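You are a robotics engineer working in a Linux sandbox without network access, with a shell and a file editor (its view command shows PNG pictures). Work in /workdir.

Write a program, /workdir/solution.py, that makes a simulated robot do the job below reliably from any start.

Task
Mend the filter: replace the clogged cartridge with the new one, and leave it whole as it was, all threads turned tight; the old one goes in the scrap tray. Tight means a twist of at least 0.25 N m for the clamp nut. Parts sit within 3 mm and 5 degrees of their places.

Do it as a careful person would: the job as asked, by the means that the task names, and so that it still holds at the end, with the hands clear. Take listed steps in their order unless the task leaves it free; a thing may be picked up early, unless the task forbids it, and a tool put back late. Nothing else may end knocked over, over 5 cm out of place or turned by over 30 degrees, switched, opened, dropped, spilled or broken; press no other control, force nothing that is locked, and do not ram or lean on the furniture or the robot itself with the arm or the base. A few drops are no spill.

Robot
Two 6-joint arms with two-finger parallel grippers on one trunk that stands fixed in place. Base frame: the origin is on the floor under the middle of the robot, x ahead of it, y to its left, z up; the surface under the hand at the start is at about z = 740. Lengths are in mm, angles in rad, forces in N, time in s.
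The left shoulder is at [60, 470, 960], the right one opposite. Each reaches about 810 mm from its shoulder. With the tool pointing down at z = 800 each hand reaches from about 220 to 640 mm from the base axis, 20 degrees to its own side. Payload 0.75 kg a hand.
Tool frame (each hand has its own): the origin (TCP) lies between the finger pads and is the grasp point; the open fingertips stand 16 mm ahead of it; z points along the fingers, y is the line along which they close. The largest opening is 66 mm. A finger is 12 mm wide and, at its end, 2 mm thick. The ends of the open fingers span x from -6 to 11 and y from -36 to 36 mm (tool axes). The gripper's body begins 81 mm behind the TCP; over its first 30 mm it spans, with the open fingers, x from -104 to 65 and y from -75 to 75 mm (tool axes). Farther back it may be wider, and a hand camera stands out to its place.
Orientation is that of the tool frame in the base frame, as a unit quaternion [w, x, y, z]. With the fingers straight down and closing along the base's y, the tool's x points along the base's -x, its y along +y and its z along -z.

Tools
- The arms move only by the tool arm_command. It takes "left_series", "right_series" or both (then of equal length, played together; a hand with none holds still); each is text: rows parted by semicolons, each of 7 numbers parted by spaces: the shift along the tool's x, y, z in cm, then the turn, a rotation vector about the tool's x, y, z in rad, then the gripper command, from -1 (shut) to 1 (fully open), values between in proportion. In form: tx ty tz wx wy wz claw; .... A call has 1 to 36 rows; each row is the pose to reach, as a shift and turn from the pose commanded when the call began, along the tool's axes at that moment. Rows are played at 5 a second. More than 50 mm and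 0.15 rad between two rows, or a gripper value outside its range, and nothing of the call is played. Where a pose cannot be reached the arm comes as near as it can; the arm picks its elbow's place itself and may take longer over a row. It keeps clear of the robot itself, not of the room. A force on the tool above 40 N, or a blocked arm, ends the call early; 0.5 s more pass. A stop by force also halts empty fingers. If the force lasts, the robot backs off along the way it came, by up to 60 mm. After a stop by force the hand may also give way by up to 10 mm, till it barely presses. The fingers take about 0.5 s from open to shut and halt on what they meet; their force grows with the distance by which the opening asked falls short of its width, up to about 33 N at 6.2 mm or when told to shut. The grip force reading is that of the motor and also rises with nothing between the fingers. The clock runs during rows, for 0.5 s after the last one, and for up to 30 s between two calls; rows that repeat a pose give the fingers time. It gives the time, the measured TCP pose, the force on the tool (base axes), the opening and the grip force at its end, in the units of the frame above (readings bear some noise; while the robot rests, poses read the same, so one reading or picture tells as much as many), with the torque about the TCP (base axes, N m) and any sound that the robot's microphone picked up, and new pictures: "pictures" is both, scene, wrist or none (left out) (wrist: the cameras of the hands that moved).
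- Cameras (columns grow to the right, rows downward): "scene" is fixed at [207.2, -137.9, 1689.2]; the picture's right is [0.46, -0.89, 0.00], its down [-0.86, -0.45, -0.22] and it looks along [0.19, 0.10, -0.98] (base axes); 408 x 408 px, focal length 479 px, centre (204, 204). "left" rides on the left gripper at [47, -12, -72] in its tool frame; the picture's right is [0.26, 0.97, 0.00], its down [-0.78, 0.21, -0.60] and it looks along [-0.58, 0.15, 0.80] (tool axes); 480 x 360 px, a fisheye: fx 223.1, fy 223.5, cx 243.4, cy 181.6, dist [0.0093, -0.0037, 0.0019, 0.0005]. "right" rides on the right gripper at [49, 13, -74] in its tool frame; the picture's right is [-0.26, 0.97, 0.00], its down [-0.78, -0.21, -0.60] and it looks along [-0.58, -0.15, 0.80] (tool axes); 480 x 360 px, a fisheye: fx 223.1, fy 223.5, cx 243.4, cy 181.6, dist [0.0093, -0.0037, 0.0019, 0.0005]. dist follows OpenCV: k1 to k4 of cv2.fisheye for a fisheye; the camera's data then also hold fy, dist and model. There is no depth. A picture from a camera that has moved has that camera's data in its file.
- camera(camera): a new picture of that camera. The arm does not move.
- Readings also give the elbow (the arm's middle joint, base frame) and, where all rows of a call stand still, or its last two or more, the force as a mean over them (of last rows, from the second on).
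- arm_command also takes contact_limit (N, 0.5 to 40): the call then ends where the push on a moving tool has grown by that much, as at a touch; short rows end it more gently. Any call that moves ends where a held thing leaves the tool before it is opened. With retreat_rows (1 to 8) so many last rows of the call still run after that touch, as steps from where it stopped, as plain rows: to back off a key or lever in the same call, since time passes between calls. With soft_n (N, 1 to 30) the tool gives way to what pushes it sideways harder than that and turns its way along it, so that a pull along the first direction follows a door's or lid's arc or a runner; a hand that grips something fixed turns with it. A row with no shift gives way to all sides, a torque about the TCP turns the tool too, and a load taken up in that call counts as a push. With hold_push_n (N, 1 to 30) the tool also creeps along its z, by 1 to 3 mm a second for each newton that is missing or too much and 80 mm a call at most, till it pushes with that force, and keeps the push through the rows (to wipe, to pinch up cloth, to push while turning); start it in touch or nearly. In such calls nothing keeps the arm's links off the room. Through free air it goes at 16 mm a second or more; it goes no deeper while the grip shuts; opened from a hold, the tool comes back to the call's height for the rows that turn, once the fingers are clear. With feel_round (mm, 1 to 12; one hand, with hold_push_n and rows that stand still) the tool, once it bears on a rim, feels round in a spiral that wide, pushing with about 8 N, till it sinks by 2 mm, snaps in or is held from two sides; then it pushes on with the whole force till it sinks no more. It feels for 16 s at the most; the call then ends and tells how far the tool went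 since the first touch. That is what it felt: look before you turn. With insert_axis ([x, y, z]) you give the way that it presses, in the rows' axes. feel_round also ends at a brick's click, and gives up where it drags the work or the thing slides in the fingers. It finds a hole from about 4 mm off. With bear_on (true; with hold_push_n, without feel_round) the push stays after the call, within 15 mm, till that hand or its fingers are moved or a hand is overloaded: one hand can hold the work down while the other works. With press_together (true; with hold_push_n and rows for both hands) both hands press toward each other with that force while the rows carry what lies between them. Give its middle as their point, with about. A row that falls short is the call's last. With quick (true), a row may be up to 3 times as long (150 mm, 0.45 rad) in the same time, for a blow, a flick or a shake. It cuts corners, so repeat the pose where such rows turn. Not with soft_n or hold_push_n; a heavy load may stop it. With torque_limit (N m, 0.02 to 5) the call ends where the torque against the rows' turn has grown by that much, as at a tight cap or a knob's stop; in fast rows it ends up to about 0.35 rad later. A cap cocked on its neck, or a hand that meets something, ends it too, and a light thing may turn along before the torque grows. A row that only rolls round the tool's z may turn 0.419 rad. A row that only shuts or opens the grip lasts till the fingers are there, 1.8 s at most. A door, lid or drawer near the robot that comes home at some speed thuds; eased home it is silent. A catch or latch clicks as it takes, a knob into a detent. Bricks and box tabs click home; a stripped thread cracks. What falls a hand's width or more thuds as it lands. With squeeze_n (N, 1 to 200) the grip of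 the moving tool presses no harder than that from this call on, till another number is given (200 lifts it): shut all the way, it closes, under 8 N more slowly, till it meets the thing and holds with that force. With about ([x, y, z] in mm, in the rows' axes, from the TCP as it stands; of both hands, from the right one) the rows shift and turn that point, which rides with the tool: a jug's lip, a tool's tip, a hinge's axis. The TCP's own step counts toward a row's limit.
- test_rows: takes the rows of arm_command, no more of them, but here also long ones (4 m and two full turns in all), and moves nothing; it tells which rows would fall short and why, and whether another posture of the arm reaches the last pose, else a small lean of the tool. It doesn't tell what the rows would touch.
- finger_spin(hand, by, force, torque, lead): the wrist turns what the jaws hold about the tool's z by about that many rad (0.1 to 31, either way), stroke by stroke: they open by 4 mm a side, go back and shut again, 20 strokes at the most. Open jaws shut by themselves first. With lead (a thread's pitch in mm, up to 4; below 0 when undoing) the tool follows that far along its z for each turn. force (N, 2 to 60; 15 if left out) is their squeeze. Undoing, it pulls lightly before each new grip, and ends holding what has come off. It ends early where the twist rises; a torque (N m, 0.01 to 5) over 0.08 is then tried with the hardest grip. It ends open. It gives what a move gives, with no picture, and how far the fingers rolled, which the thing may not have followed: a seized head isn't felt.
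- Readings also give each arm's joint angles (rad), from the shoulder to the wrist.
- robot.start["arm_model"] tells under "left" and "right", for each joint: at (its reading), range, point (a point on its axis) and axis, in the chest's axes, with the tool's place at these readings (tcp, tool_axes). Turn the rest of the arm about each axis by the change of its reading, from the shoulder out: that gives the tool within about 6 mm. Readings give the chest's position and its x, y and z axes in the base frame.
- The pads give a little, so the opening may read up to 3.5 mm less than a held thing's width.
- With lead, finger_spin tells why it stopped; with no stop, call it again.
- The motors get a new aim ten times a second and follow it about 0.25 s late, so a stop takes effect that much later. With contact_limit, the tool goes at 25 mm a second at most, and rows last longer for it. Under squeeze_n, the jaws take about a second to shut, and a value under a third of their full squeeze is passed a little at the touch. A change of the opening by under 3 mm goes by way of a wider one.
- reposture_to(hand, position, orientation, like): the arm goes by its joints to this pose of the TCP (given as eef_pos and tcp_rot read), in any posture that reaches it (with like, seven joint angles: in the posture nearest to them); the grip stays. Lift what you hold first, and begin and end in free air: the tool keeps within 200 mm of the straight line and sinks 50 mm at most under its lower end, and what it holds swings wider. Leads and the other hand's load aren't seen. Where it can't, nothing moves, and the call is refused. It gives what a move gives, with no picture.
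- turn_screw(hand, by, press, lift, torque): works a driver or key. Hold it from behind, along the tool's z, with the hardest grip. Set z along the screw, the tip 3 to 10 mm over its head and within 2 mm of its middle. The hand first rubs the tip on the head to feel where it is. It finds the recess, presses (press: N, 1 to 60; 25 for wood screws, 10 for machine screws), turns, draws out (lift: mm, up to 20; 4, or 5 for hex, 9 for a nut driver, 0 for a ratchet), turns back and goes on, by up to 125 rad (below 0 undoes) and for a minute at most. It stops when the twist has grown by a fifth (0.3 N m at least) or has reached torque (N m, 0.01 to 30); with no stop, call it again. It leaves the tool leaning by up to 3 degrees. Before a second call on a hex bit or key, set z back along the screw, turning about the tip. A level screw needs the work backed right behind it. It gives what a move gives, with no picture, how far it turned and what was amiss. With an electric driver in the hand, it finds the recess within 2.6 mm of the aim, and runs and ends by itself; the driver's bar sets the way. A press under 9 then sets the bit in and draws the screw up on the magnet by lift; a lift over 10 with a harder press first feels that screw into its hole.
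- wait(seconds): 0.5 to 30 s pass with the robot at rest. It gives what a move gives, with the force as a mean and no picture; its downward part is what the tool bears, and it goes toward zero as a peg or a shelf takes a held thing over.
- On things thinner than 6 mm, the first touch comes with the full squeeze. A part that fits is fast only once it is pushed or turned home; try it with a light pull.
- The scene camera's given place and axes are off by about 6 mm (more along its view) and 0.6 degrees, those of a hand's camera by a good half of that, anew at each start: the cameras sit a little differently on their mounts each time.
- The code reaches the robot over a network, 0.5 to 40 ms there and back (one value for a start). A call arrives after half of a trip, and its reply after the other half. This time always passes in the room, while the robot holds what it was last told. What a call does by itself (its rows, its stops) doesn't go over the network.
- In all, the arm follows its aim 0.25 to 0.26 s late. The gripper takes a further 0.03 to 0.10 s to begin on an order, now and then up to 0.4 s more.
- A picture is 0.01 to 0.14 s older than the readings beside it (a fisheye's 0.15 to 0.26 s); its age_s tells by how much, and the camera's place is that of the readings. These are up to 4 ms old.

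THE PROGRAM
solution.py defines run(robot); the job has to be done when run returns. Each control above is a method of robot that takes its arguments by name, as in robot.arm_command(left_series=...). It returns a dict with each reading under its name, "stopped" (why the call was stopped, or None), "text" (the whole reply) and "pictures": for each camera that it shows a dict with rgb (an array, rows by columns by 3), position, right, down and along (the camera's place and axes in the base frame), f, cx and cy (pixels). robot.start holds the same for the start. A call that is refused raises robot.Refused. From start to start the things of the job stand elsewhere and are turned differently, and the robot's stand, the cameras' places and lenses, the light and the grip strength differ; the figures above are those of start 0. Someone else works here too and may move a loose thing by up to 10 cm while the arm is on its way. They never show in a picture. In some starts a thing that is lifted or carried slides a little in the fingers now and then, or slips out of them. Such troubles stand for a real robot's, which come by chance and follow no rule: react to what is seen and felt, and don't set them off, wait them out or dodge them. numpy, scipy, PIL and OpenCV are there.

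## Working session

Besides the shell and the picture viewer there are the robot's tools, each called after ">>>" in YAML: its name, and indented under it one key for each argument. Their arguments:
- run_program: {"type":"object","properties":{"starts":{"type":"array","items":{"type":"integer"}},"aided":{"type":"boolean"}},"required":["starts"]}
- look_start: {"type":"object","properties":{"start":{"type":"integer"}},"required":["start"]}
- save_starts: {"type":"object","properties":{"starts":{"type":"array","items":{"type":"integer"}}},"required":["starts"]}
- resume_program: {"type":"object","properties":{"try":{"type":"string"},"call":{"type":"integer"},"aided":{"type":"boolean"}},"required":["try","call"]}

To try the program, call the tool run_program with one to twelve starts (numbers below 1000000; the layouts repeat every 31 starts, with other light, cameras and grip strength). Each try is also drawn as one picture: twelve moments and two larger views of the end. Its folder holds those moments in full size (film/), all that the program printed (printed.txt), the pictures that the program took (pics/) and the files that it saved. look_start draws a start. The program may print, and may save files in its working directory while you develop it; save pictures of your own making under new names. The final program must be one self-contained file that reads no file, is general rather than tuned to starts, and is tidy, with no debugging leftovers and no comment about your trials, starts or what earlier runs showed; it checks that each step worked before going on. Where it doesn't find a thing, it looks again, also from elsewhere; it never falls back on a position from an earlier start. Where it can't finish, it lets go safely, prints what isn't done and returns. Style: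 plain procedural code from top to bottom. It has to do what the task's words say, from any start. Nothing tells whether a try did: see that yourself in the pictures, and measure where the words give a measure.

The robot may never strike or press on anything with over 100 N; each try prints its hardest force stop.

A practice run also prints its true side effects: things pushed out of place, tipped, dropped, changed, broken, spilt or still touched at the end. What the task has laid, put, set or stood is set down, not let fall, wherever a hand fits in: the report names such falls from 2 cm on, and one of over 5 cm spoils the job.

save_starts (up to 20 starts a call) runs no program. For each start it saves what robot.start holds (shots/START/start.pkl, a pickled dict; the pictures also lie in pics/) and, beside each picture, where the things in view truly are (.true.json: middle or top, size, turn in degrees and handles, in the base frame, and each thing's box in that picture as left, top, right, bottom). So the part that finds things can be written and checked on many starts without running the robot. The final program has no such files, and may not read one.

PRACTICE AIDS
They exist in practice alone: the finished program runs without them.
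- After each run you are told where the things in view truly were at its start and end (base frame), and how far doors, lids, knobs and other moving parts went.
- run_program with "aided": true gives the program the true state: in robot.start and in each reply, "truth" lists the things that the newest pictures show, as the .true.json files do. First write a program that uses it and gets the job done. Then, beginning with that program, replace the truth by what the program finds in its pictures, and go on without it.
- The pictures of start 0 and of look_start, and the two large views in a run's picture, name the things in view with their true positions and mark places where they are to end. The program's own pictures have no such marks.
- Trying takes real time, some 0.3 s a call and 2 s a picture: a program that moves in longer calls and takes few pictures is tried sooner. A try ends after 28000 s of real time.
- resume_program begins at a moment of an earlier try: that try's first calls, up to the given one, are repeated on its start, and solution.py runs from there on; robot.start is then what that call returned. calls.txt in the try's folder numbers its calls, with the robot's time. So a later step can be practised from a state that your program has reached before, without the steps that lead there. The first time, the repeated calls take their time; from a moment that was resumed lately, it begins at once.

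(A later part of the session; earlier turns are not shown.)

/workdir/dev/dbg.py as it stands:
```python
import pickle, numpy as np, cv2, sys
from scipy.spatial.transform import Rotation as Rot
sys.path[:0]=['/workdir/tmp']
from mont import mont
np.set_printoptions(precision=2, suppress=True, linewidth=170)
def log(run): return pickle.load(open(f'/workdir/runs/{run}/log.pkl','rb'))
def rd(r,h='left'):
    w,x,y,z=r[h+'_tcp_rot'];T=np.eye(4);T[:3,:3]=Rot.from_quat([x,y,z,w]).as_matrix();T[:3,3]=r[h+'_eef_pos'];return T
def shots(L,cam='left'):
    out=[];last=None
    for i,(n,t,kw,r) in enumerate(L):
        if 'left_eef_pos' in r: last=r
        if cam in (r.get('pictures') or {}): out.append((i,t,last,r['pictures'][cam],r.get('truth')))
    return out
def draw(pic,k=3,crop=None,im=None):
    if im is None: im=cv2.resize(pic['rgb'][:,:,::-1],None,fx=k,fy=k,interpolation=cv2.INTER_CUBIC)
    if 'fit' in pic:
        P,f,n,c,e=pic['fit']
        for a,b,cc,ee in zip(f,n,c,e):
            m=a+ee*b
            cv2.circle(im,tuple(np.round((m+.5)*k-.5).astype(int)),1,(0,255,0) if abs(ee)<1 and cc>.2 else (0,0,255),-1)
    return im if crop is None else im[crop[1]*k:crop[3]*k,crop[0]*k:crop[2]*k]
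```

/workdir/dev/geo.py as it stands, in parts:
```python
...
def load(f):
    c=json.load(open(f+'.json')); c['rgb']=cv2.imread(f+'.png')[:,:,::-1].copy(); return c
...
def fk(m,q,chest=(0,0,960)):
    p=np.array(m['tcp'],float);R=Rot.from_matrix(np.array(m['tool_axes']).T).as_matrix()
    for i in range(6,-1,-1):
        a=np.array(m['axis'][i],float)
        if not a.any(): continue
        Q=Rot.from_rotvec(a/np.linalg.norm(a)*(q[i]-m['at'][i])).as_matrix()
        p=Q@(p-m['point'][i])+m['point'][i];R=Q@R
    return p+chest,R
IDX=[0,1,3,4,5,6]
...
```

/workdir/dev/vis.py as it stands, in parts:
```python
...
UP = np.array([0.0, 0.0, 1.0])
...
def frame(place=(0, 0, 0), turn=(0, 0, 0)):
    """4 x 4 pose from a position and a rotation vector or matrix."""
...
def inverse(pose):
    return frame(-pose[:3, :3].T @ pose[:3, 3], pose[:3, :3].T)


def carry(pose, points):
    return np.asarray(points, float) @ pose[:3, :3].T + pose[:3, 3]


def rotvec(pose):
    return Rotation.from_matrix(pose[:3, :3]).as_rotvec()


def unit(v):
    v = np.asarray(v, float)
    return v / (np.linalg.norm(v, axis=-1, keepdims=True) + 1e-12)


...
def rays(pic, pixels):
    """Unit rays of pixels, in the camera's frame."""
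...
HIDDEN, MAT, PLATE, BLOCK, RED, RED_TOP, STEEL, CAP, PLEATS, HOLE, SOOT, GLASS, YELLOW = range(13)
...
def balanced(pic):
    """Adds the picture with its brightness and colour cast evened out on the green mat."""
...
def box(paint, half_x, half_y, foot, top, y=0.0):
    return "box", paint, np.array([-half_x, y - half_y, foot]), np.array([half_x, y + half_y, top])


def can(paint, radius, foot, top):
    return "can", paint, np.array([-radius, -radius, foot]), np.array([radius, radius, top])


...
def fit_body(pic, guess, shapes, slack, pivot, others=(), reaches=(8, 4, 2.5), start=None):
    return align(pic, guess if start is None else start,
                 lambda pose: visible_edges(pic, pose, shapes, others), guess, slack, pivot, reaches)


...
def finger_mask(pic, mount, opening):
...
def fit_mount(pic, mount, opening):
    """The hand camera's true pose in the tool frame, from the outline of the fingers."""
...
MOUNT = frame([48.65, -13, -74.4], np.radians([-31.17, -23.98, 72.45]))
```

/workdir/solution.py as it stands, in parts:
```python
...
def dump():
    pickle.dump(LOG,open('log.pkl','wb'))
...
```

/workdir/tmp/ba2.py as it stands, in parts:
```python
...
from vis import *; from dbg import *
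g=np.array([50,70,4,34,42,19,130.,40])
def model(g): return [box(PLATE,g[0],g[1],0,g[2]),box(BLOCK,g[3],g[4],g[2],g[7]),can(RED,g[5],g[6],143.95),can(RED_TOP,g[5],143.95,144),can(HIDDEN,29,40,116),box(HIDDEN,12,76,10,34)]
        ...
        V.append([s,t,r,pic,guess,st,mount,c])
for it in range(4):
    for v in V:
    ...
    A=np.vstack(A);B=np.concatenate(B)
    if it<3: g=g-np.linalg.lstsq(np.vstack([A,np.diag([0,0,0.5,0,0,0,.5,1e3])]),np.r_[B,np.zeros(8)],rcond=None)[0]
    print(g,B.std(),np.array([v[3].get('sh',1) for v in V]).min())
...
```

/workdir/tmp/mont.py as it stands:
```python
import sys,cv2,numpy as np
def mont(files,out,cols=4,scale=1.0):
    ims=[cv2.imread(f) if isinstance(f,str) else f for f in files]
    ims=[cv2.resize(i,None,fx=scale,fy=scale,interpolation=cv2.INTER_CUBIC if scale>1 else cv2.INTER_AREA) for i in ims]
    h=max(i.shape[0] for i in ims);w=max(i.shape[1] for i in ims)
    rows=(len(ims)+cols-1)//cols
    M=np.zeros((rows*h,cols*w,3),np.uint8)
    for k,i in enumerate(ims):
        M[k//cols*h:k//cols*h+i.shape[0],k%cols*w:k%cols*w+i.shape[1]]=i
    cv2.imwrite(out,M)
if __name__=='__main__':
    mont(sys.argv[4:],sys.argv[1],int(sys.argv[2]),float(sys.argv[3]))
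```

View /workdir/tmp/a.png

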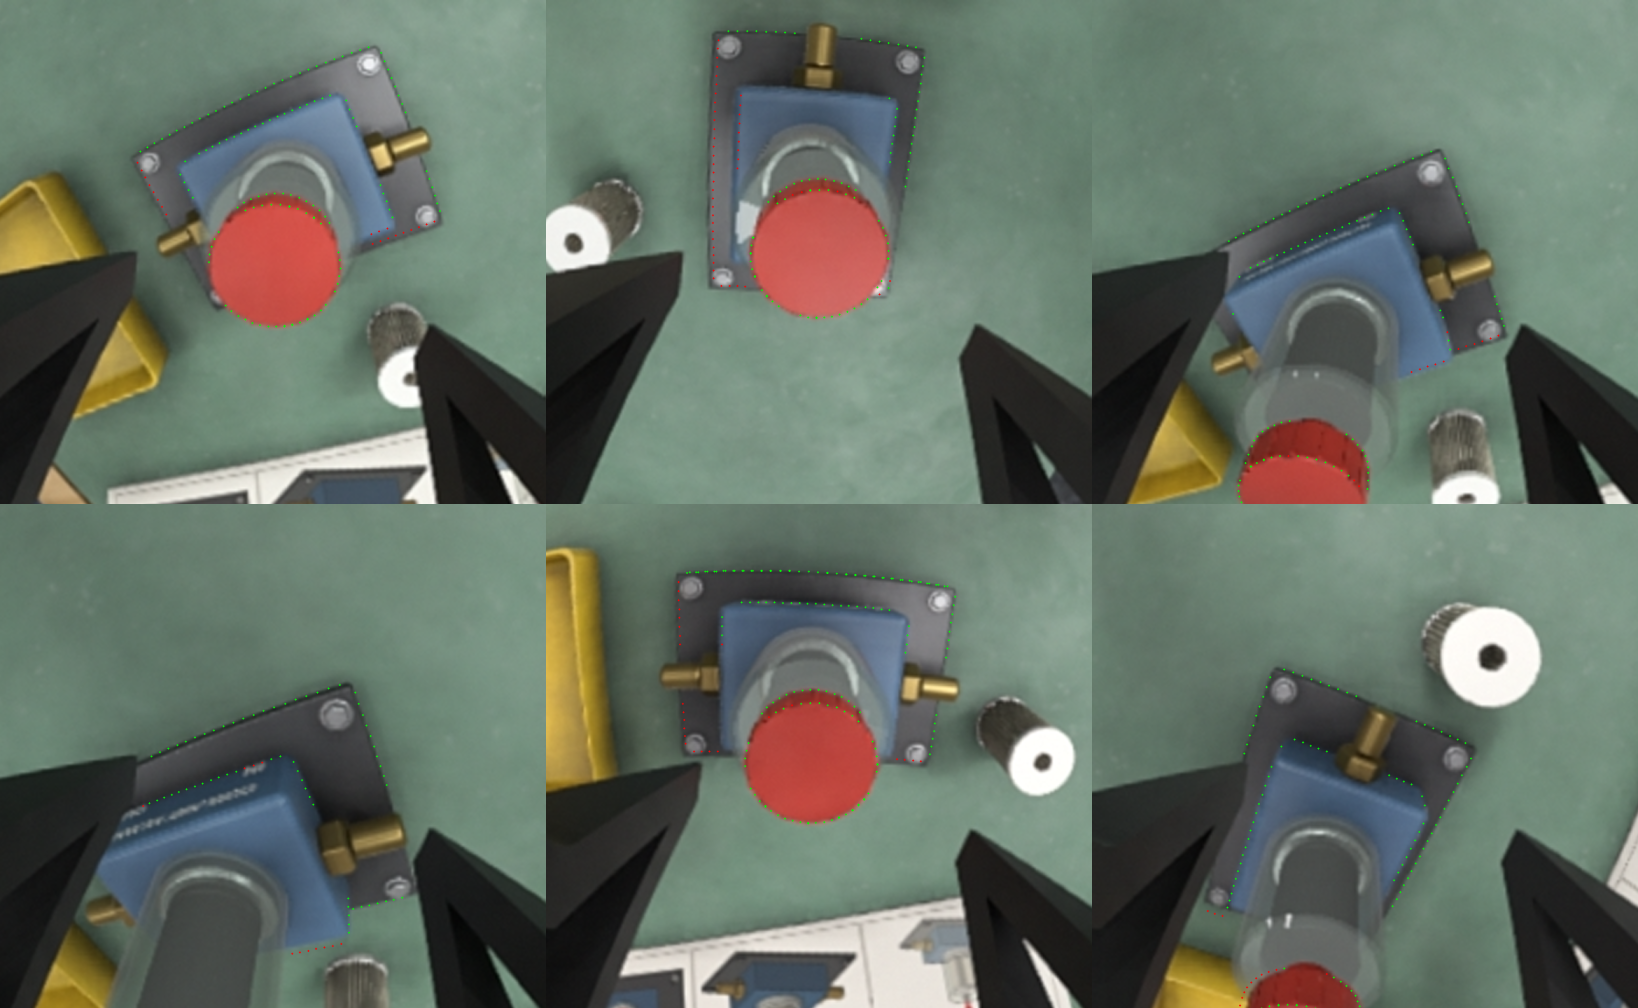

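```bash
cd /workdir; sed -i 's/g=np.array(\[50,70,4,34,42,19,130.,40\])/g=np.array([55,75,5,37,45,19,130.,40])/; s/for it in range(4)/for it in range(6)/; s/it<3/it<5/g; s/if v\[0\]!=5 or v\[1\]!=.hys.:/if v[1]!="hys":/' tmp/ba2.py; python3 tmp/ba2.py; cat > tmp/ax.py <<'E'
import sys; sys.path[:0]=['dev','tmp']
from vis import *; from dbg import *
V=pickle.load(open('tmp/V.pkl','rb'))
for s in (2,5,0):
    A=[];B=[]
    for v in [v for v in V if v[0]==s and v[1]=='roll'][1:]:
        T=frame([*v[5],740])@inverse(v[3])@inverse(v[4]);R=rd(v[2])
        # true: T*(a) = R*(b) + c ; a=(ax,ay,h), b=(0,0,h)
        A.append(np.c_[T[:3,:2],T[:3,2]-R[:3,2],-np.eye(3)]);B.append(R[:3,3]-T[:3,3])
    x=np.linalg.lstsq(np.vstack(A),np.concatenate(B),rcond=None)[0];print(s,x,(np.vstack(A)@x-np.concatenate(B)).reshape(-1,3).std(0))
E
python3 tmp/ax.py
```

```text
[ 47.69 -12.73 -74.53] [ 0.1  -0.06 -0.23] 1.0
[ 47.41 -13.   -74.48] [ 0.03  0.05 -0.16] 1.0
[ 51.51 -15.49 -81.67] [ 0.06 -0.01 -0.18] 1.0
[ 54.53  74.53   6.22  36.81  44.07  18.74 129.3   40.  ] 0.28672926409125143 0.6111111111111112
[ 54.32  74.28   6.81  36.77  43.94  18.68 129.32  40.  ] 0.16675869568468954 0.8186813186813187
[ 54.2   74.12   7.18  36.75  43.86  18.65 129.34  40.  ] 0.1658357626758813 0.8166666666666667
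[ 54.14  74.03   7.37  36.75  43.83  18.63 129.34  40.  ] 0.1650464608175003 0.8100558659217877
[ 54.09  73.97   7.5   36.74  43.8   18.62 129.35  40.  ] 0.1649338138144956 0.8055555555555556
[ 54.09  73.97   7.5   36.74  43.8   18.62 129.35  40.  ] 0.16456173360589355 0.8055555555555556
2 roll 1.00 [ 0.46  4.57 -0.88] [-1.18  2.99  2.25]
2 roll 1.00 [ 0.05  4.63 -0.76] [-1.09  2.96  2.33]
2 roll 0.97 [ 0.11  4.53 -0.86] [-1.06  2.97  2.21]
2 roll 0.95 [ 0.23  4.29 -0.88] [-0.95  3.04  2.4 ]
2 roll 1.00 [ 0.1   4.78 -0.63] [-1.15  2.94  2.22]
2 roll 0.98 [ 0.6   4.79 -0.84] [-1.11  3.02  2.35]
2 roll 1.00 [ 0.77  4.44 -1.08] [-1.12  2.98  2.37]
2 roll 1.00 [ 0.85  4.32 -0.9 ] [-1.06  3.16  2.27]
2 roll 0.95 [ 0.63  4.22 -0.92] [-1.17  3.1   2.36]
2 roll 0.99 [ 0.55  4.73 -0.67] [-1.13  3.03  2.3 ]
2 view 0.99 [ 0.42  3.76 -0.32] [-1.24  2.99  2.67]
2 view 0.97 [0.84 4.08 0.05] [-0.98  3.01  3.3 ]
2 view 0.94 [ 1.49  5.36 -0.32] [-0.95  3.3   3.92]
2 view 0.98 [0.35 3.39 0.31] [-1.15  2.84  3.11]
2 view 0.99 [0.56 5.02 0.32] [-0.66  3.22  3.12]
2 view 0.98 [ 0.47  4.53 -1.16] [-1.15  2.9   2.27]
5 roll 1.00 [ 2.94 -0.27 -3.02] [ 4.05 -3.06 -3.01]
5 roll 0.99 [ 2.41 -0.53 -2.91] [ 4.04 -3.19 -3.15]
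5 roll 0.97 [ 2.43 -0.66 -3.18] [ 3.86 -3.16 -3.13]
5 roll 0.90 [ 2.68 -0.69 -3.55] [ 3.6  -3.17 -3.03]
5 roll 1.00 [ 2.54 -0.57 -2.95] [ 4.02 -3.1  -3.11]
5 roll 1.00 [ 2.69 -0.4  -3.02] [ 4.07 -3.05 -2.89]
5 roll 1.00 [ 3.33 -0.43 -3.25] [ 4.1  -3.13 -2.98]
5 roll 1.00 [ 3.1  -0.31 -3.13] [ 4.06 -3.2  -3.05]
5 roll 0.92 [ 3.39 -0.85 -3.23] [ 4.08 -3.28 -2.86]
5 roll 1.00 [ 2.82 -0.11 -2.87] [ 4.07 -3.06 -2.92]
5 view 1.00 [ 4.94 -0.23 -3.15] [ 4.17 -2.78 -3.16]
5 view 0.99 [ 3.84 -0.34 -1.82] [ 4.02 -2.74 -3.99]
5 view 0.94 [ 1.43 -2.21 -1.3 ] [ 3.81 -1.92 -4.97]
5 view 0.98 [ 3.46 -0.44 -1.83] [ 4.44 -2.62 -3.94]
5 view 0.98 [ 3.82 -0.04 -1.65] [ 3.59 -2.87 -4.11]
5 view 1.00 [ 3.   -0.17 -3.1 ] [ 4.07 -3.09 -2.96]
0 roll 0.99 [ 0.06  4.52 -8.25] [ 2.57 -0.82  1.34]
0 roll 0.99 [ 0.66  3.31 -4.06] [ 1.98 -1.2   1.24]
0 roll 0.96 [ 0.24  3.41 -4.16] [ 2.06 -1.18  1.13]
0 roll 0.95 [-0.13  3.79 -4.5 ] [ 2.12 -0.91  1.29]
0 roll 0.98 [ 0.69  3.31 -4.17] [ 1.98 -1.33  1.22]
0 roll 0.99 [ 0.9  3.2 -4.8] [ 1.99 -1.17  1.26]
0 roll 0.99 [ 1.45  2.54 -4.53] [ 2.04 -1.17  1.34]
0 roll 1.00 [ 1.2   2.67 -4.31] [ 1.82 -1.19  1.23]
0 roll 0.88 [ 0.42  2.92 -5.13] [ 1.9  -1.05  1.44]
0 roll 0.98 [ 0.97  3.26 -4.61] [ 1.91 -1.24  1.28]
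0 view 0.92 [ 6.32 -2.6   1.76] [ 1.25 -1.88  0.77]
0 view 0.97 [ 3.77  1.29 -2.69] [ 2.23 -1.13  0.48]
0 view 0.92 [ 2.48  1.78 -2.55] [ 2.   -0.49 -0.02]
0 view 0.81 [ 3.19  0.32 -2.17] [ 2.58 -1.08  0.42]
0 view 0.99 [ 3.83  2.02 -2.27] [ 1.97 -1.12  0.25]
0 view 0.99 [ -0.39   5.41 -10.69] [ 2.97 -0.41  1.23]
2 [-0.09 -0.31 63.24 -2.9   3.11 -0.71] [0.1  0.06 0.13]
5 [-0.49 -0.14 58.57  6.28  3.31 -2.87] [0.12 0.1  0.2 ]
0 [  0.11  -0.48 -24.5    0.06   2.19  -4.5 ] [0.21 0.26 0.32]
```

```bash
cd /workdir; sed -i 's/g=np.array(\[55,75,5,37,45,19,130.,40\])/g=np.array([55,75,5,37.4,44.6,19,130.,39])/; s/np.diag(\[0,0,0.5,0,0,0,.5,1e3\])/np.diag([0,1e3,0.1,0,0,0,.5,.1])/' tmp/ba2.py; python3 tmp/ba2.py | sed -n '8,9p'; cat > tmp/jo.py <<'E'
import sys; sys.path[:0]=['dev','tmp']
from vis import *; from dbg import *
from geo import fk,IDX
V=pickle.load(open('tmp/V.pkl','rb'))
for s in (2,5,0):
    m=log(f'003_start{s}')[0][3]['arm_model']['left'];A=[];B=[]
    for v in [v for v in V if v[0]==s and v[1]!='hys']:
        T=frame([*v[5],740])@inverse(v[3])@inverse(v[4]);R=rd(v[2]);q=np.array(v[2]['left_joint angles'])
        p0,R0=fk(m,q);J=[]
        for i in IDX:
            p1,R1=fk(m,q+1e-4*np.eye(7)[i]);J.append(np.r_[p1-p0,150*rotvec(R1@R0.T)]/1e-4*np.pi/180)
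        A.append(np.c_[np.array(J).T,np.eye(6)[:,:3]]);B.append(np.r_[T[:3,3]-R[:3,3],150*rotvec(T@inverse(R))])
    x=np.linalg.lstsq(np.vstack(A+[np.diag([.2]*6+[.02]*3)]),np.concatenate(B+[np.zeros(9)]),rcond=None)[0];print(s,x,(np.vstack(A)@x-np.concatenate(B)).reshape(-1,6).std(0))
E
python3 tmp/jo.py
```

```text
[ 54.85  75.     5.93  37.22  44.42  18.93 129.19  38.71] 0.16606955880831928 0.8131868131868132
[ 54.85  75.     5.93  37.22  44.42  18.93 129.19  38.71] 0.16591991961191535 0.8131868131868132
2 [-0.75 -0.11  0.5   2.85  1.09  1.44  6.14  3.24  2.66] [0.6  0.51 0.28 0.26 0.29 0.19]
5 [ 2.    0.32  0.24 -5.15  0.15 -0.07  3.58 -1.53  2.75] [0.7  0.6  0.19 0.46 0.31 0.28]
0 [ 1.11  2.72 -1.76 -2.22 -0.02  1.9   1.57  7.86 15.19] [0.79 1.12 2.17 0.95 0.76 0.31]
```

```bash
cd /workdir; cat > dev/ctl.py <<'E'

# ---------------------------------------------------------------- the arms

from types import SimpleNamespace
TABLE = 740.0
JOINTS = [0, 1, 3, 4, 5, 6]
BASE = [box(PLATE, 54.9, 75, 0, 6), box(BLOCK, 37.2, 44.4, 6, 38.7), box(HIDDEN, 12, 78, 10, 34)]
NUT = [can(RED, 18.9, 13.2, 27.95), can(RED_TOP, 18.9, 27.95, 28), can(RED, 10, 0, 13.2)]
DOME = [can(GLASS, 29, 0, 76)]


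def act(rig, control, **arguments):
    """Calls a control of the robot and keeps its readings."""
    rig.reading = getattr(rig.robot, control)(**arguments)
    return rig.reading


def read_pose(rig, hand="left"):
    w, x, y, z = rig.reading[hand + "_tcp_rot"]
    return frame(rig.reading[hand + "_eef_pos"], Rotation.from_quat([x, y, z, w]).as_matrix())


def difference(pose, other):
    """Shift and turn, in base axes, that lead from other to pose."""
    return np.r_[pose[:3, 3] - other[:3, 3], rotvec(pose @ inverse(other))]


def displaced(pose, by):
    return frame(pose[:3, 3] + by[:3], cv2.Rodrigues(np.array(by[3:], float))[0] @ pose[:3, :3])


def arm_at(rig, joints, hand="left"):
    """The tool's pose at these joint angles, and how it moves with each joint."""
    model = rig.robot.start["arm_model"][hand] if "arm_model" in rig.robot.start else MODEL[hand]
    chain = frame(rig.reading["chest position"], np.array(rig.reading["chest axes"]).T)
    hinges = []
    for i, angle in zip(JOINTS, joints):
        point, axis = np.array(model["point"][i]), unit(model["axis"][i])
        hinges.append((carry(chain, point), chain[:3, :3] @ axis))
        chain = chain @ frame(point, axis * (angle - model["at"][i])) @ frame(-point)
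    tool = chain @ frame(model["tcp"], np.array(model["tool_axes"]).T)
    return tool, np.array([[*np.cross(axis, tool[:3, 3] - point), *axis] for point, axis in hinges]).T


def read_joints(rig, hand="left"):
    return np.array(rig.reading[hand + "_joint angles"])[JOINTS]


def joints_for(rig, pose, hand="left"):
    joints = read_joints(rig, hand)
    scale = np.array([1, 1, 1, 200, 200, 200.0])
    for _ in range(25):
        tool, slope = arm_at(rig, joints, hand)
        slope = slope * scale[:, None]
        step = np.linalg.solve(slope.T @ slope + 200 * np.eye(6), slope.T @ (difference(pose, tool) * scale))
        joints = joints + step / max(1, np.abs(step).max() / 0.3)
        if np.abs(step).max() < 1e-3:
            break
    return joints


def error_kinship(a, b):
    """Covariance of the readings' errors at two postures, each (joints, slope)."""
    offsets = np.radians([1.5, 1.0, 1.0, 3.5, 2.5, 2.5]) ** 2
    near = np.exp(-0.5 * np.sum(((a[0] - b[0]) / [0.6, 0.4, 0.5, 1.0, 0.8, 4.0]) ** 2))
    return ((a[1] * offsets) @ b[1].T + np.diag([100, 100, 16, 0, 0, 0])
            + near * np.diag([2, 2, 2, 0.01, 0.01, 0.01]) ** 2)


def learn_error(rig, true_pose, doubt=1.0, hand="left"):
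    """Adds a sighting of the tool's true pose to what is known of the readings' errors."""
    joints = read_joints(rig, hand)
    seen = rig.sightings[hand]
    seen.append(((joints, arm_at(rig, joints, hand)[1]), difference(true_pose, read_pose(rig, hand)),
                 doubt * np.array([0.3, 0.3, 0.5, 0.003, 0.003, 0.003])))
    kin = np.block([[error_kinship(a[0], b[0]) for b in seen] for a in seen])
    noise = np.diag(np.concatenate([s[2] for s in seen]) ** 2)
    rig.weights[hand] = np.linalg.solve(kin + noise, np.concatenate([s[1] for s in seen]))


def reading_error(rig, joints, hand="left"):
    if not rig.sightings[hand]:
        return np.zeros(6)
    here = joints, arm_at(rig, joints, hand)[1]
    return np.hstack([error_kinship(here, s[0]) for s in rig.sightings[hand]]) @ rig.weights[hand]


def tool_pose(rig, hand="left"):
    """Where the tool truly is."""
    return displaced(read_pose(rig, hand), reading_error(rig, read_joints(rig, hand), hand))


def as_read(rig, pose, hand="left"):
    """The reading at which the tool truly has this pose."""
    goal = pose
    for _ in range(2):
        goal = displaced(pose, -reading_error(rig, joints_for(rig, goal, hand), hand))
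    return goal


def push(rig, by, hand="left", pace=30.0, rest=1, **options):
    """Moves the hand's command by a shift and turn in base axes, pace mm to a row."""
    axes = read_pose(rig, hand)[:3, :3]
    shift, turn = axes.T @ by[:3], axes.T @ by[3:]
    count = int(np.clip(np.ceil(max(np.linalg.norm(shift) / pace, np.linalg.norm(turn) / 0.12)), 1, 36 - rest))
    rows = [" ".join(f"{v:.5f}" for v in (*(shift * part / 10), *(turn * part), rig.claw[hand]))
            for part in np.minimum(np.arange(1, count + rest + 1) / count, 1)]
    return act(rig, "arm_command", **{hand + "_series": ";".join(rows)}, **options)


def move(rig, pose, hand="left", **options):
    return push(rig, difference(as_read(rig, pose, hand), read_pose(rig, hand)), hand, **options)


def settle(rig, pose, within=0.4, point=(0, 0, 0), hand="left", tries=16):
    """Nudges each joint through its friction till the tool's point lies where pose puts it."""
    goal = as_read(rig, pose, hand)
    for n in range(tries):
        now = read_pose(rig, hand)
        off, miss = difference(goal, now), carry(goal, point) - carry(now, point)
        if np.hypot(*miss[:2]) < within and abs(miss[2]) < 0.6 + within and np.linalg.norm(off[3:]) < 0.008 + 0.005 * within:
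            print("  settled", n, miss)
            return True
        slope = arm_at(rig, read_joints(rig, hand), hand)[1]
        wrong = np.linalg.solve(slope, off)
        fine = within * np.array([0.001, 0.002, 0.002, 0.003, 0.002, 0.012])
        step = np.where(np.abs(wrong) > fine, wrong + np.sign(wrong) * fine, 0.5 * wrong)
        print("     ", n, miss, wrong * 1000)
        push(rig, slope @ step, hand, pace=8, rest=0)
    print("  not settled", miss)
    return False


def set_fingers(rig, opening, hand="left", **options):
    rig.claw[hand] = float(np.clip(opening / 33 - 1, -1, 1))
    return push(rig, np.zeros(6), hand, rest=2, **options)[hand + "_opening"]


def hand_picture(rig, hand="left"):
    act(rig, "wait", seconds=0.5)
    pic = balanced(rig.robot.camera(camera=hand)["pictures"][hand])
    pic["fingers"] = finger_mask(pic, rig.mount[hand], rig.reading[hand + "_opening"])
    pic["pose"] = tool_pose(rig, hand) @ rig.mount[hand]
    return pic


def pointing(place, heading, lean=0.0):
    """A tool pose that points down, its camera looking along heading, leaning out by lean."""
    return frame(place, heading * UP) @ frame(turn=(0, np.pi - lean, 0))


def outward(place, hand="left"):
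    return np.arctan2(place[1] - (470 if hand == "left" else -470), place[0] - 60)


def flat(heading):
    return np.array([np.cos(heading), np.sin(heading), 0])


def new_rig(robot):
    return SimpleNamespace(robot=robot, reading=robot.start, claw={"left": 1.0, "right": 1.0},
                           mount={"left": MOUNT}, sightings={"left": [], "right": []}, weights={})
E
cat > dev/wrap.py <<'E'

import pickle as _pk, traceback as _tb, sys as _sys
np.set_printoptions(precision=2, suppress=True, linewidth=170)
class _Spy:
    def __init__(s,r): s._r=r; s.start=r.start; s.Refused=r.Refused; s.log=[('start','',{},r.start)]
    def __getattr__(s,n):
        f=getattr(s._r,n)
        def g(**kw):
            r=f(**kw)
            s.log.append((n,'/'.join(x.name for x in _tb.extract_stack()[:-1] if 'solution' in x.filename and x.name not in('run','act','_main')),kw,r))
            ex=[l for l in r['text'].split('\n') if not l.startswith(('left_','right_','chest','clock','taken')) and 'allow a turn' not in l]
            if ex or r['stopped']: print('   #%d'%(len(s.log)-1),n,r['stopped'],ex)
            return r
        return g
def TR(rig,name):
    for n,t,kw,r in rig.robot.log[::-1]:
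        for t in r.get('truth') or []:
            if t['name']==name: return t
def SHOW(rig,tag,*names):
    r=rig.reading;T=tool_pose(rig)
    print('#%d'%(len(rig.robot.log)-1),tag,'t',r['clock'],'p',T[:3,3],'tilt',np.degrees(T[:2,2]),'F',r['left_ft_force'],'T',r['left_torque'],'op',r['left_opening'],r['left_grasp_force'],*[(lambda t:t and (t['centre'],t['yaw'],t['tilt']))(TR(rig,n)) for n in names])
_main=run
def run(robot):
    spy=_Spy(robot);out=_sys.stdout
    try:
        with open('out.txt','w') as f:
            _sys.stdout=f
            _main(spy)
    finally:
        _sys.stdout=out
        for n,t,kw,r in spy.log:
            for p in (r.get('pictures') or {}).values():
                if 'rgb' in p: p['png']=cv2.imencode('.png',p.pop('rgb'))[1]
        _pk.dump(spy.log,open('log.pkl','wb'))
        print(''.join(open('out.txt').readlines()[-1:])[:300])
E
python3 - <<'E'
s=open('/workdir/dev/dbg.py').read()
s=s.replace("def log(run): return pickle.load(open(f'/workdir/runs/{run}/log.pkl','rb'))","""def log(run):
    L=pickle.load(open(f'/workdir/runs/{run}/log.pkl','rb'))
    for n,t,kw,r in L:
        for p in (r.get('pictures') or {}).values():
            if 'png' in p: p['rgb']=cv2.imdecode(p.pop('png'),1)
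    return L""")
open('/workdir/dev/dbg.py','w').write(s)
E
cat > dev/e3.py <<'E'

def sight(rig, F, first=False):
    pic = hand_picture(rig)
    guess = inverse(pic["pose"]) @ F
    st = guess
    if first:
        col=pic['colour'];red=((col[...,0]-col[...,1])>60)&(col[...,1]-col[...,2]<18)
        n,lab,s,cen=cv2.connectedComponentsWithStats(red.astype(np.uint8));k=1+s[1:,4].argmax()
        a=unit(carry(guess,[0,0,136]));b=rays(pic,cen[k]);st=frame(turn=np.cross(a,b))@guess
    shapes = BASE + [can(RED, 18.9, 129.2, 143.95), can(RED_TOP, 18.9, 143.95, 144)]
    pose, sh = fit_body(pic, guess, shapes, [15,15,15,.1,.1,.1], [0,0,140], others=[(st,[can(GLASS,29.5,40,116)])], reaches=(20,12,6,3), start=st)
    T = F @ inverse(pose) @ inverse(rig.mount["left"])
    print("sight", sh, difference(T, tool_pose(rig))*[1,1,1,57,57,57])
    learn_error(rig, T)

def run(robot):
    rig = new_rig(robot)
    c = np.array(TR(rig, "clamp nut")["centre"]); c[2] = 740; F = frame(c)
    h = outward(c); u = flat(h)
    move(rig, pointing([250, -330, 1050], 0), "right")
    move(rig, pointing(c + [-110, 200, 210], h, -0.25))
    rig.mount["left"], sh = fit_mount(hand_picture(rig), MOUNT, rig.reading["left_opening"]); print(rig.mount["left"][:3, 3], sh)
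    move(rig, pointing(c - 50 * u + 200 * UP, h)); sight(rig, F, True)
    move(rig, pointing(c - 70 * u + 165 * UP, h)); sight(rig, F)
    move(rig, pointing(c + 180 * UP, h)); settle(rig, pointing(c + 175 * UP, h), 1); sight(rig, F)
    hr = outward(c, "right")
    move(rig, pointing(c - 170 * flat(hr) + 120 * UP, hr, 0.75), "right")
    P = pointing(c + 142 * UP, h)
    move(rig, P, pace=10); settle(rig, P); sight(rig, F); settle(rig, P)
    SHOW(rig, "pre", "clamp nut")
    set_fingers(rig, 0); hand_picture(rig); robot.camera(camera="right"); SHOW(rig, "grip", "clamp nut")
    for k in range(14):
        r = act(rig, "finger_spin", hand="left", by=-6.28, force=30, lead=-1.25)
        hand_picture(rig); SHOW(rig, "spin", "clamp nut")
        if r["left_opening"] < 40: break
    robot.camera(camera="right")
    push(rig, np.r_[0, 0, 30, 0, 0, 0], contact_limit=15); hand_picture(rig); robot.camera(camera="right"); SHOW(rig, "lift", "clamp nut")
E
cat dev/vis.py dev/ctl.py dev/e3.py dev/wrap.py > solution.py
```

```text
(no output)
```

>>> run_program:
  starts: [3]
  aided: true

```text
start 3: the program ran to its end; ended at 303 s after 73 calls; force stops 0; side effects: cf knob is still touched; picture: runs/004_start3/film.png
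truly, at the start (base frame, mm): new cartridge middle [461.0, 250.0, 770.0], turned -98.0 degrees; filter dome middle [415.0, 60.0, 818.0], turned -90.0 degrees; clamp nut middle [415.0, 60.0, 870.0], turned -90.0 degrees; clogged cartridge middle [415.0, 60.0, 818.0], turned -90.0 degrees; scrap top [415.0, -120.0, 744.0], turned -90.0 degrees; scrap tray middle [415.0, -120.0, 757.0], turned -90.0 degrees; yellow hose plug middle [410.0, 409.0, 748.0], turned 90.0 degrees; red hose plug middle [370.0, 409.0, 748.0], turned 90.0 degrees; white hose plug middle [330.0, 409.0, 748.0], turned 90.0 degrees; blue hose plug middle [290.0, 409.0, 748.0], turned 90.0 degrees; green hose plug middle [250.0, 409.0, 748.0], turned 90.0 degrees; filter leaflet middle [683.0, 150.0, 873.0], turned -79.0 degrees; orange work t-shirt middle [359.0, -459.0, 782.0], its own corners (two of the hem, then the upper outer ends) [[404.0, -364.0, 742.0], [257.0, -430.0, 742.0], [264.0, -481.0, 753.0], [408.0, -425.0, 741.0]], the middle of its top edge [264.0, -498.0, 742.0], 13% lying open
truly, at the end (base frame, mm): new cartridge middle [461.0, 250.0, 770.0], turned -98.0 degrees; filter dome middle [414.0, 60.0, 818.0], turned 47.0 degrees; clamp nut middle [415.0, 60.0, 871.0], turned 78.0 degrees; clogged cartridge middle [415.0, 60.0, 818.0], turned -90.0 degrees; scrap top [415.0, -120.0, 744.0], turned -90.0 degrees; scrap tray middle [415.0, -120.0, 757.0], turned -90.0 degrees; filter leaflet middle [683.0, 150.0, 873.0], turned -79.0 degrees; yellow hose plug middle [410.0, 409.0, 748.0], turned 90.0 degrees; orange work t-shirt middle [359.0, -459.0, 782.0], its own corners (two of the hem, then the upper outer ends) [[404.0, -364.0, 742.0], [257.0, -430.0, 742.0], [264.0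, -481.0, 753.0], [408.0, -425.0, 741.0]], the middle of its top edge [264.0, -498.0, 742.0], 13% lying open; red hose plug middle [370.0, 409.0, 748.0], turned 90.0 degrees; white hose plug middle [330.0, 409.0, 748.0], turned 90.0 degrees; blue hose plug middle [290.0, 409.0, 748.0], turned 90.0 degrees; green hose plug middle [250.0, 409.0, 748.0], turned 90.0 degrees
#73 lift t 303.1 p [420.21  58.47 874.13] tilt [-4.12 -0.96] F [6.9, -6.5, 3.0] T [0.14, 0.06, -0.06] op 34.4 32.5 ([415.0, 60.0, 871.0], 78.0, 0)
```

```bash
cd /workdir; cat $(ls -d runs/* | tail -1)/out.txt | cut -c1-420
```

```text
[ 42.22 -13.56 -69.75] 0.9242424242424242
sight 0.9322033898305084 [ 2.75  2.33  0.01  2.71 -1.63 -1.28]
sight 0.9512195121951219 [ 0.33 -0.38 -0.33  0.12  0.2  -0.02]
      0 [  0.02  -0.64 -10.26] [  1.73  12.2   12.2   -2.54 -18.43  -8.51]
      1 [-1.08  1.16 -0.46] [ 1.72 -0.94  2.98 -4.6   4.58 -2.5 ]
      2 [-0.18 -1.34  0.94] [  2.34  -5.97   7.69  -1.13 -12.1    1.73]
      3 [-1.58  0.26  1.34] [ 2.13 -6.09  6.52 -0.77 -0.05  1.84]
      4 [-0.48 -0.84  3.44] [ 2.21 -5.85 -0.93 -1.4   0.86  2.22]
      5 [ 0.72 -1.04  4.54] [ -1.52  -2.77 -10.03   4.89   6.4    0.58]
      6 [ 2.22 -0.44  0.94] [ -1.64   4.82 -11.92  -2.45   3.96   1.25]
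      7 [ 2.12 -0.24 -1.26] [-1.75  5.01 -4.86 -2.39 -3.27  0.71]
      8 [-0.18  2.06 -6.66] [-2.17  5.59 11.99 -0.21 -6.24 -0.51]
      9 [-0.78  2.46 -2.86] [-1.12  5.71 -1.13 -2.31 11.97  0.82]
      10 [ 2.02 -1.24  0.14] [-0.46  3.34 -6.52 -2.17 -4.47  1.22]
      11 [-1.08  1.56  1.34] [-0.09 -4.94  4.37 -0.95  5.49  1.65]
  settled 12 [0.02 0.06 1.44]
sight 0.9911504424778761 [-0.06 -0.69 -0.47  0.02  0.01 -0.14]
   #26 arm_command None ["right hand out of reach, approached as far as the arm can: row 11 (row 11: the arm can't take that pose from this posture; short by 9.0 mm and 0.035 rad)"]
      0 [-1.73  1.65 -6.93] [  1.07   2.72  18.31  -1.88 -12.36   2.54]
      1 [-1.03 -0.65 -0.23] [ 1.23  3.15 -4.95  2.68  6.26  1.  ]
      2 [ 0.57 -1.55  3.07] [ 0.3  -1.54 -7.51  2.27  2.83 -2.38]
      3 [ 1.27 -2.15  3.87] [ 1.31 -4.59 -4.75 -1.07 -4.21 -2.64]
      4 [ 0.27 -0.55  2.47] [ 0.83 -3.57 -1.85 -1.46  0.86 -3.01]
      5 [-1.03  0.85 -1.43] [ 0.95 -4.57 13.21 -1.51 -8.73 -3.52]
      6 [-1.53  1.75  0.27] [ 0.3  -5.04  8.21 -1.01  2.94  0.66]
      7 [ 0.07 -2.15  5.97] [  1.05  -4.61 -11.72   4.08   9.21   0.1 ]
      8 [ 0.37 -1.65  2.37] [ 0.65 -4.99  1.23  2.52 -7.    0.18]
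      9 [ 0.27 -0.45  1.07] [ 0.04 -3.42  2.71  0.45 -4.74 -0.  ]
      10 [-0.93  2.15 -2.53] [ 0.02  0.72  6.97 -3.86  1.89  0.8 ]
      11 [-0.23  1.15 -2.53] [ 0.29  5.96 -2.59 -3.92  6.19  1.34]
      12 [ 0.37 -0.95 -2.43] [-0.4   6.2  -2.96  2.99 -3.17 -1.03]
      13 [ 0.27 -0.85 -2.43] [-0.69  7.1  -4.62  3.81 -0.63  0.42]
      14 [-0.63  0.95 -5.33] [ 0.05  4.84  9.14 -0.86 -7.83 -0.19]
      15 [-0.83  2.15 -2.73] [-0.73  4.33  1.02 -2.21  7.92 -0.04]
  not settled [-0.83  2.15 -2.73]
sight 0.9621212121212122 [-0.11  0.03  0.15  0.02  0.07 -0.13]
      0 [1.14 0.13 0.68] [-1.08 -2.17  1.63 -1.78 -4.55 -2.05]
      1 [0.74 0.43 1.68] [-0.88 -5.23  3.85 -1.83 -3.79  0.84]
      2 [ 0.74 -1.37  6.48] [ -0.33  -3.93 -14.8    2.58  13.78  -1.34]
      3 [ 1.44 -2.17  2.88] [-0.42 -3.5  -3.28  3.12 -7.14  0.3 ]
  settled 4 [0.24 0.03 0.98]
#49 pre t 43.9 p [414.78  59.97 881.05] tilt [-0.17  0.11] F [-1.6, -0.2, -1.3] T [0.05, -0.02, 0.04] op 65.9 0.1 ([415.0, 60.0, 870.0], -90.0, 0)
#53 grip t 46.3 p [415.64  59.45 881.2 ] tilt [-0.01 -0.09] F [1.2, -3.6, -0.3] T [0.22, -0.19, 0.06] op 36.4 33.0 ([415.0, 60.0, 870.0], -90.0, 0)
   #54 finger_spin None ['fingers rolled: -2.67', 'strokes: 5']
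#56 spin t 121.8 p [416.5   57.16 860.59] tilt [-0.77 -1.69] F [-1.4, 2.1, -0.4] T [-0.06, 0.0, 0.01] op 66.1 0.1 ([415.0, 60.0, 870.0], 59.0, 0)
   #57 finger_spin the force on the tool changed by as much as was asked; the commanded pose is now the measured one ['stopped: the force on the tool changed by as much as was asked; the commanded pose is now the measured one', 'fingers rolled: 0.0', 'strokes: 0']
#59 spin t 147.7 p [417.51  55.43 873.45] tilt [-1.04 -1.45] F [-2.7, 3.5, -0.5] T [-0.04, -0.01, 0.01] op 66.1 0.1 ([415.0, 60.0, 870.0], 59.0, 0)
   #60 finger_spin None ['fingers rolled: -1.117', 'strokes: 3']
#62 spin t 212.3 p [416.1   59.49 860.61] tilt [-2.75 -1.58] F [2.5, -2.0, 1.2] T [0.05, 0.02, -0.05] op 66.1 0.0 ([415.0, 60.0, 871.0], 78.0, 0)
   #63 finger_spin the arm has no room for the strokes ['fingers rolled: -1.309', 'strokes: 3', 'stopped: the arm has no room for the strokes']
#65 spin t 266.1 p [416.11  59.45 862.07] tilt [-3.51 -1.33] F [2.9, -3.1, 7.7] T [0.29, -0.12, -0.09] op 56.8 32.9 ([415.0, 60.0, 871.0], 78.0, 0)
   #66 finger_spin the grip shut on nothing ['fingers rolled: 0.0', 'strokes: 0', 'stopped: the grip shut on nothing']
#68 spin t 300.5 p [420.11  58.47 874.03] tilt [-4.12 -0.96] F [-2.4, 2.7, 2.4] T [-0.11, 0.01, -0.01] op 34.4 32.9 ([415.0, 60.0, 871.0], 78.0, 0)
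   #70 arm_command stopped in row 2 (left hand): the force on the tool changed by as much as was asked; the commanded pose now lies on the row's line, as far along as the tool got ["stopped in row 2 (left hand): the force on the tool changed by as much as was asked; the commanded pose now lies on the row's line, as far along as the tool got"]
#73 lift t 303.1 p [420.21  58.47 874.13] tilt [-4.12 -0.96] F [6.9, -6.5, 3.0] T [0.14, 0.06, -0.06] op 34.4 32.5 ([415.0, 60.0, 871.0], 78.0, 0)
```

```bash
cd /workdir; cat > tmp/v.py <<'E'
import sys; sys.path[:0]=['dev','tmp']
from dbg import *
# usage: v.py run cols scale crop|- idx...
run=sys.argv[1];L=log(run);ims=[]
for a in sys.argv[5:]:
    lo,hi=(map(int,a.split('-')) if '-' in a else (int(a),int(a)))
    for i in range(lo,min(hi+1,len(L))):
        for c,p in (L[i][3].get('pictures') or {}).items():
            im=p['rgb'][:,:,::-1].copy()
            if sys.argv[4]!='-':
                x0,y0,x1,y1=map(int,sys.argv[4].split(','));im=im[y0:y1,x0:x1]
            k=float(sys.argv[3]);im=cv2.resize(im,None,fx=k,fy=k,interpolation=cv2.INTER_CUBIC if k>1 else cv2.INTER_AREA)
            cv2.putText(im,f'{i}{c[0]}',(3,14),0,.5,(0,255,255),1);ims.append(im)
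mont(ims,'tmp/a.png',int(sys.argv[2]),1)
E
python3 tmp/v.py 004_start3 4 1.2 90,0,390,260 50-74
```

```text
(no output)
```

View /workdir/tmp/a.png

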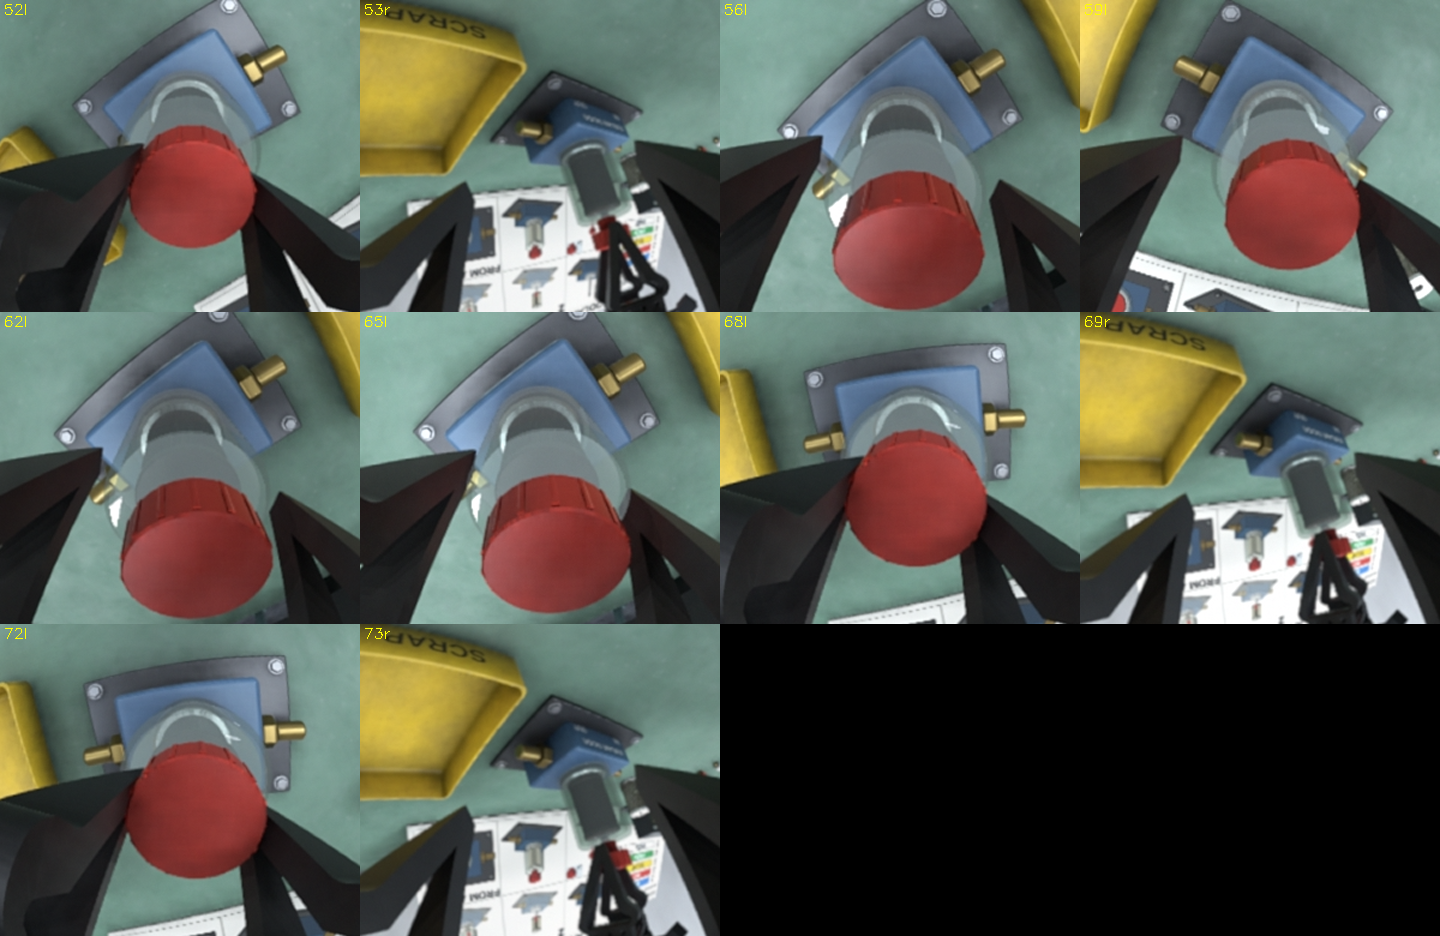

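```bash
cd /workdir; cat > dev/e4.py <<'E'

def run(robot):
    global MODEL
    print([k for k in robot.start if not k.startswith(('left_','right_'))])
    MODEL=_pk.load(open('/workdir/runs/004_start3/log.pkl','rb'))[0][3]['arm_model']
    rig = new_rig(robot)
    T0=read_pose(rig);J=arm_at(rig,read_joints(rig))[1];h=outward(T0[:3,3]);B=np.array([flat(h),np.cross(UP,flat(h)),UP])
    def sh(t):
        d=difference(read_pose(rig),T0);print(t,rig.reading['clock'],(B@d[:3]).round(1),np.round(np.linalg.solve(J,d)*1000).astype(int),(B@rig.reading['left_ft_force']).round(1))
    for k in range(3): act(rig,'wait',seconds=0.5);sh('wait')
    for k in range(6): push(rig,np.zeros(6),rest=0);sh('zero')
    for k in range(6): push(rig,np.r_[0,0,0.02*(-1)**k,0,0,0],rest=0);sh('tiny')
    for k in range(6): push(rig,np.r_[0,0,0.6*(-1)**k,0,0,0],rest=0);sh('small')
    for j,s,n in [(2,3,8),(2,-3,8),(1,4,7),(1,-4,10),(4,3,5),(4,-3,5)]:
        for k in range(n): push(rig,J[:,j]*s/1000,rest=0);sh('j%d %d'%(j,s))
    for k in range(3): act(rig,'wait',seconds=3);sh('wait')
E
cat dev/vis.py dev/ctl.py dev/e4.py dev/wrap.py > solution.py
```

```text
(no output)
```

>>> resume_program:
  try: "004_start3"
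  call: 24

```text
start 3: the program ran to its end; ended at 82 s after 67 calls; force stops 0; side effects: none; picture: runs/005_start3/film.png
truly, at the start (base frame, mm): new cartridge middle [461.0, 250.0, 770.0], turned -98.0 degrees; filter dome middle [415.0, 60.0, 818.0], turned -90.0 degrees; clamp nut middle [415.0, 60.0, 870.0], turned -90.0 degrees; clogged cartridge middle [415.0, 60.0, 818.0], turned -90.0 degrees; scrap top [415.0, -120.0, 744.0], turned -90.0 degrees; scrap tray middle [415.0, -120.0, 757.0], turned -90.0 degrees; yellow hose plug middle [410.0, 409.0, 748.0], turned 90.0 degrees; red hose plug middle [370.0, 409.0, 748.0], turned 90.0 degrees; white hose plug middle [330.0, 409.0, 748.0], turned 90.0 degrees; blue hose plug middle [290.0, 409.0, 748.0], turned 90.0 degrees; green hose plug middle [250.0, 409.0, 748.0], turned 90.0 degrees; filter leaflet middle [683.0, 150.0, 873.0], turned -79.0 degrees; orange work t-shirt middle [359.0, -459.0, 782.0], its own corners (two of the hem, then the upper outer ends) [[404.0, -364.0, 742.0], [257.0, -430.0, 742.0], [264.0, -481.0, 753.0], [408.0, -425.0, 741.0]], the middle of its top edge [264.0, -498.0, 742.0], 13% lying open
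truly, at the end (base frame, mm): new cartridge middle [461.0, 250.0, 770.0], turned -98.0 degrees; filter dome middle [415.0, 60.0, 818.0], turned -90.0 degrees; clamp nut middle [415.0, 60.0, 870.0], turned -90.0 degrees; clogged cartridge middle [415.0, 60.0, 818.0], turned -90.0 degrees; scrap top [415.0, -120.0, 744.0], turned -90.0 degrees; scrap tray middle [415.0, -120.0, 757.0], turned -90.0 degrees; filter leaflet middle [683.0, 150.0, 873.0], turned -79.0 degrees; orange work t-shirt middle [359.0, -459.0, 782.0], its own corners (two of the hem, then the upper outer ends) [[404.0, -364.0, 742.0], [257.0, -430.0, 742.0], [264.0, -481.0, 753.0], [408.0, -425.0, 741.0]], the middle of its top edge [264.0, -498.0, 742.0], 13% lying open; yellow hose plug middle [410.0, 409.0, 748.0], turned 90.0 degrees; red hose plug middle [370.0, 409.0, 748.0], turned 90.0 degrees; white hose plug middle [330.0, 409.0, 748.0], turned 90.0 degrees; blue hose plug middle [290.0, 409.0, 748.0], turned 90.0 degrees; green hose plug middle [250.0, 409.0, 748.0], turned 90.0 degrees
wait 81.8 [-0.9  2.8  1.5] [-5  0 -5 -2 11  4] [ 1.8  0.9 -0.6]
```

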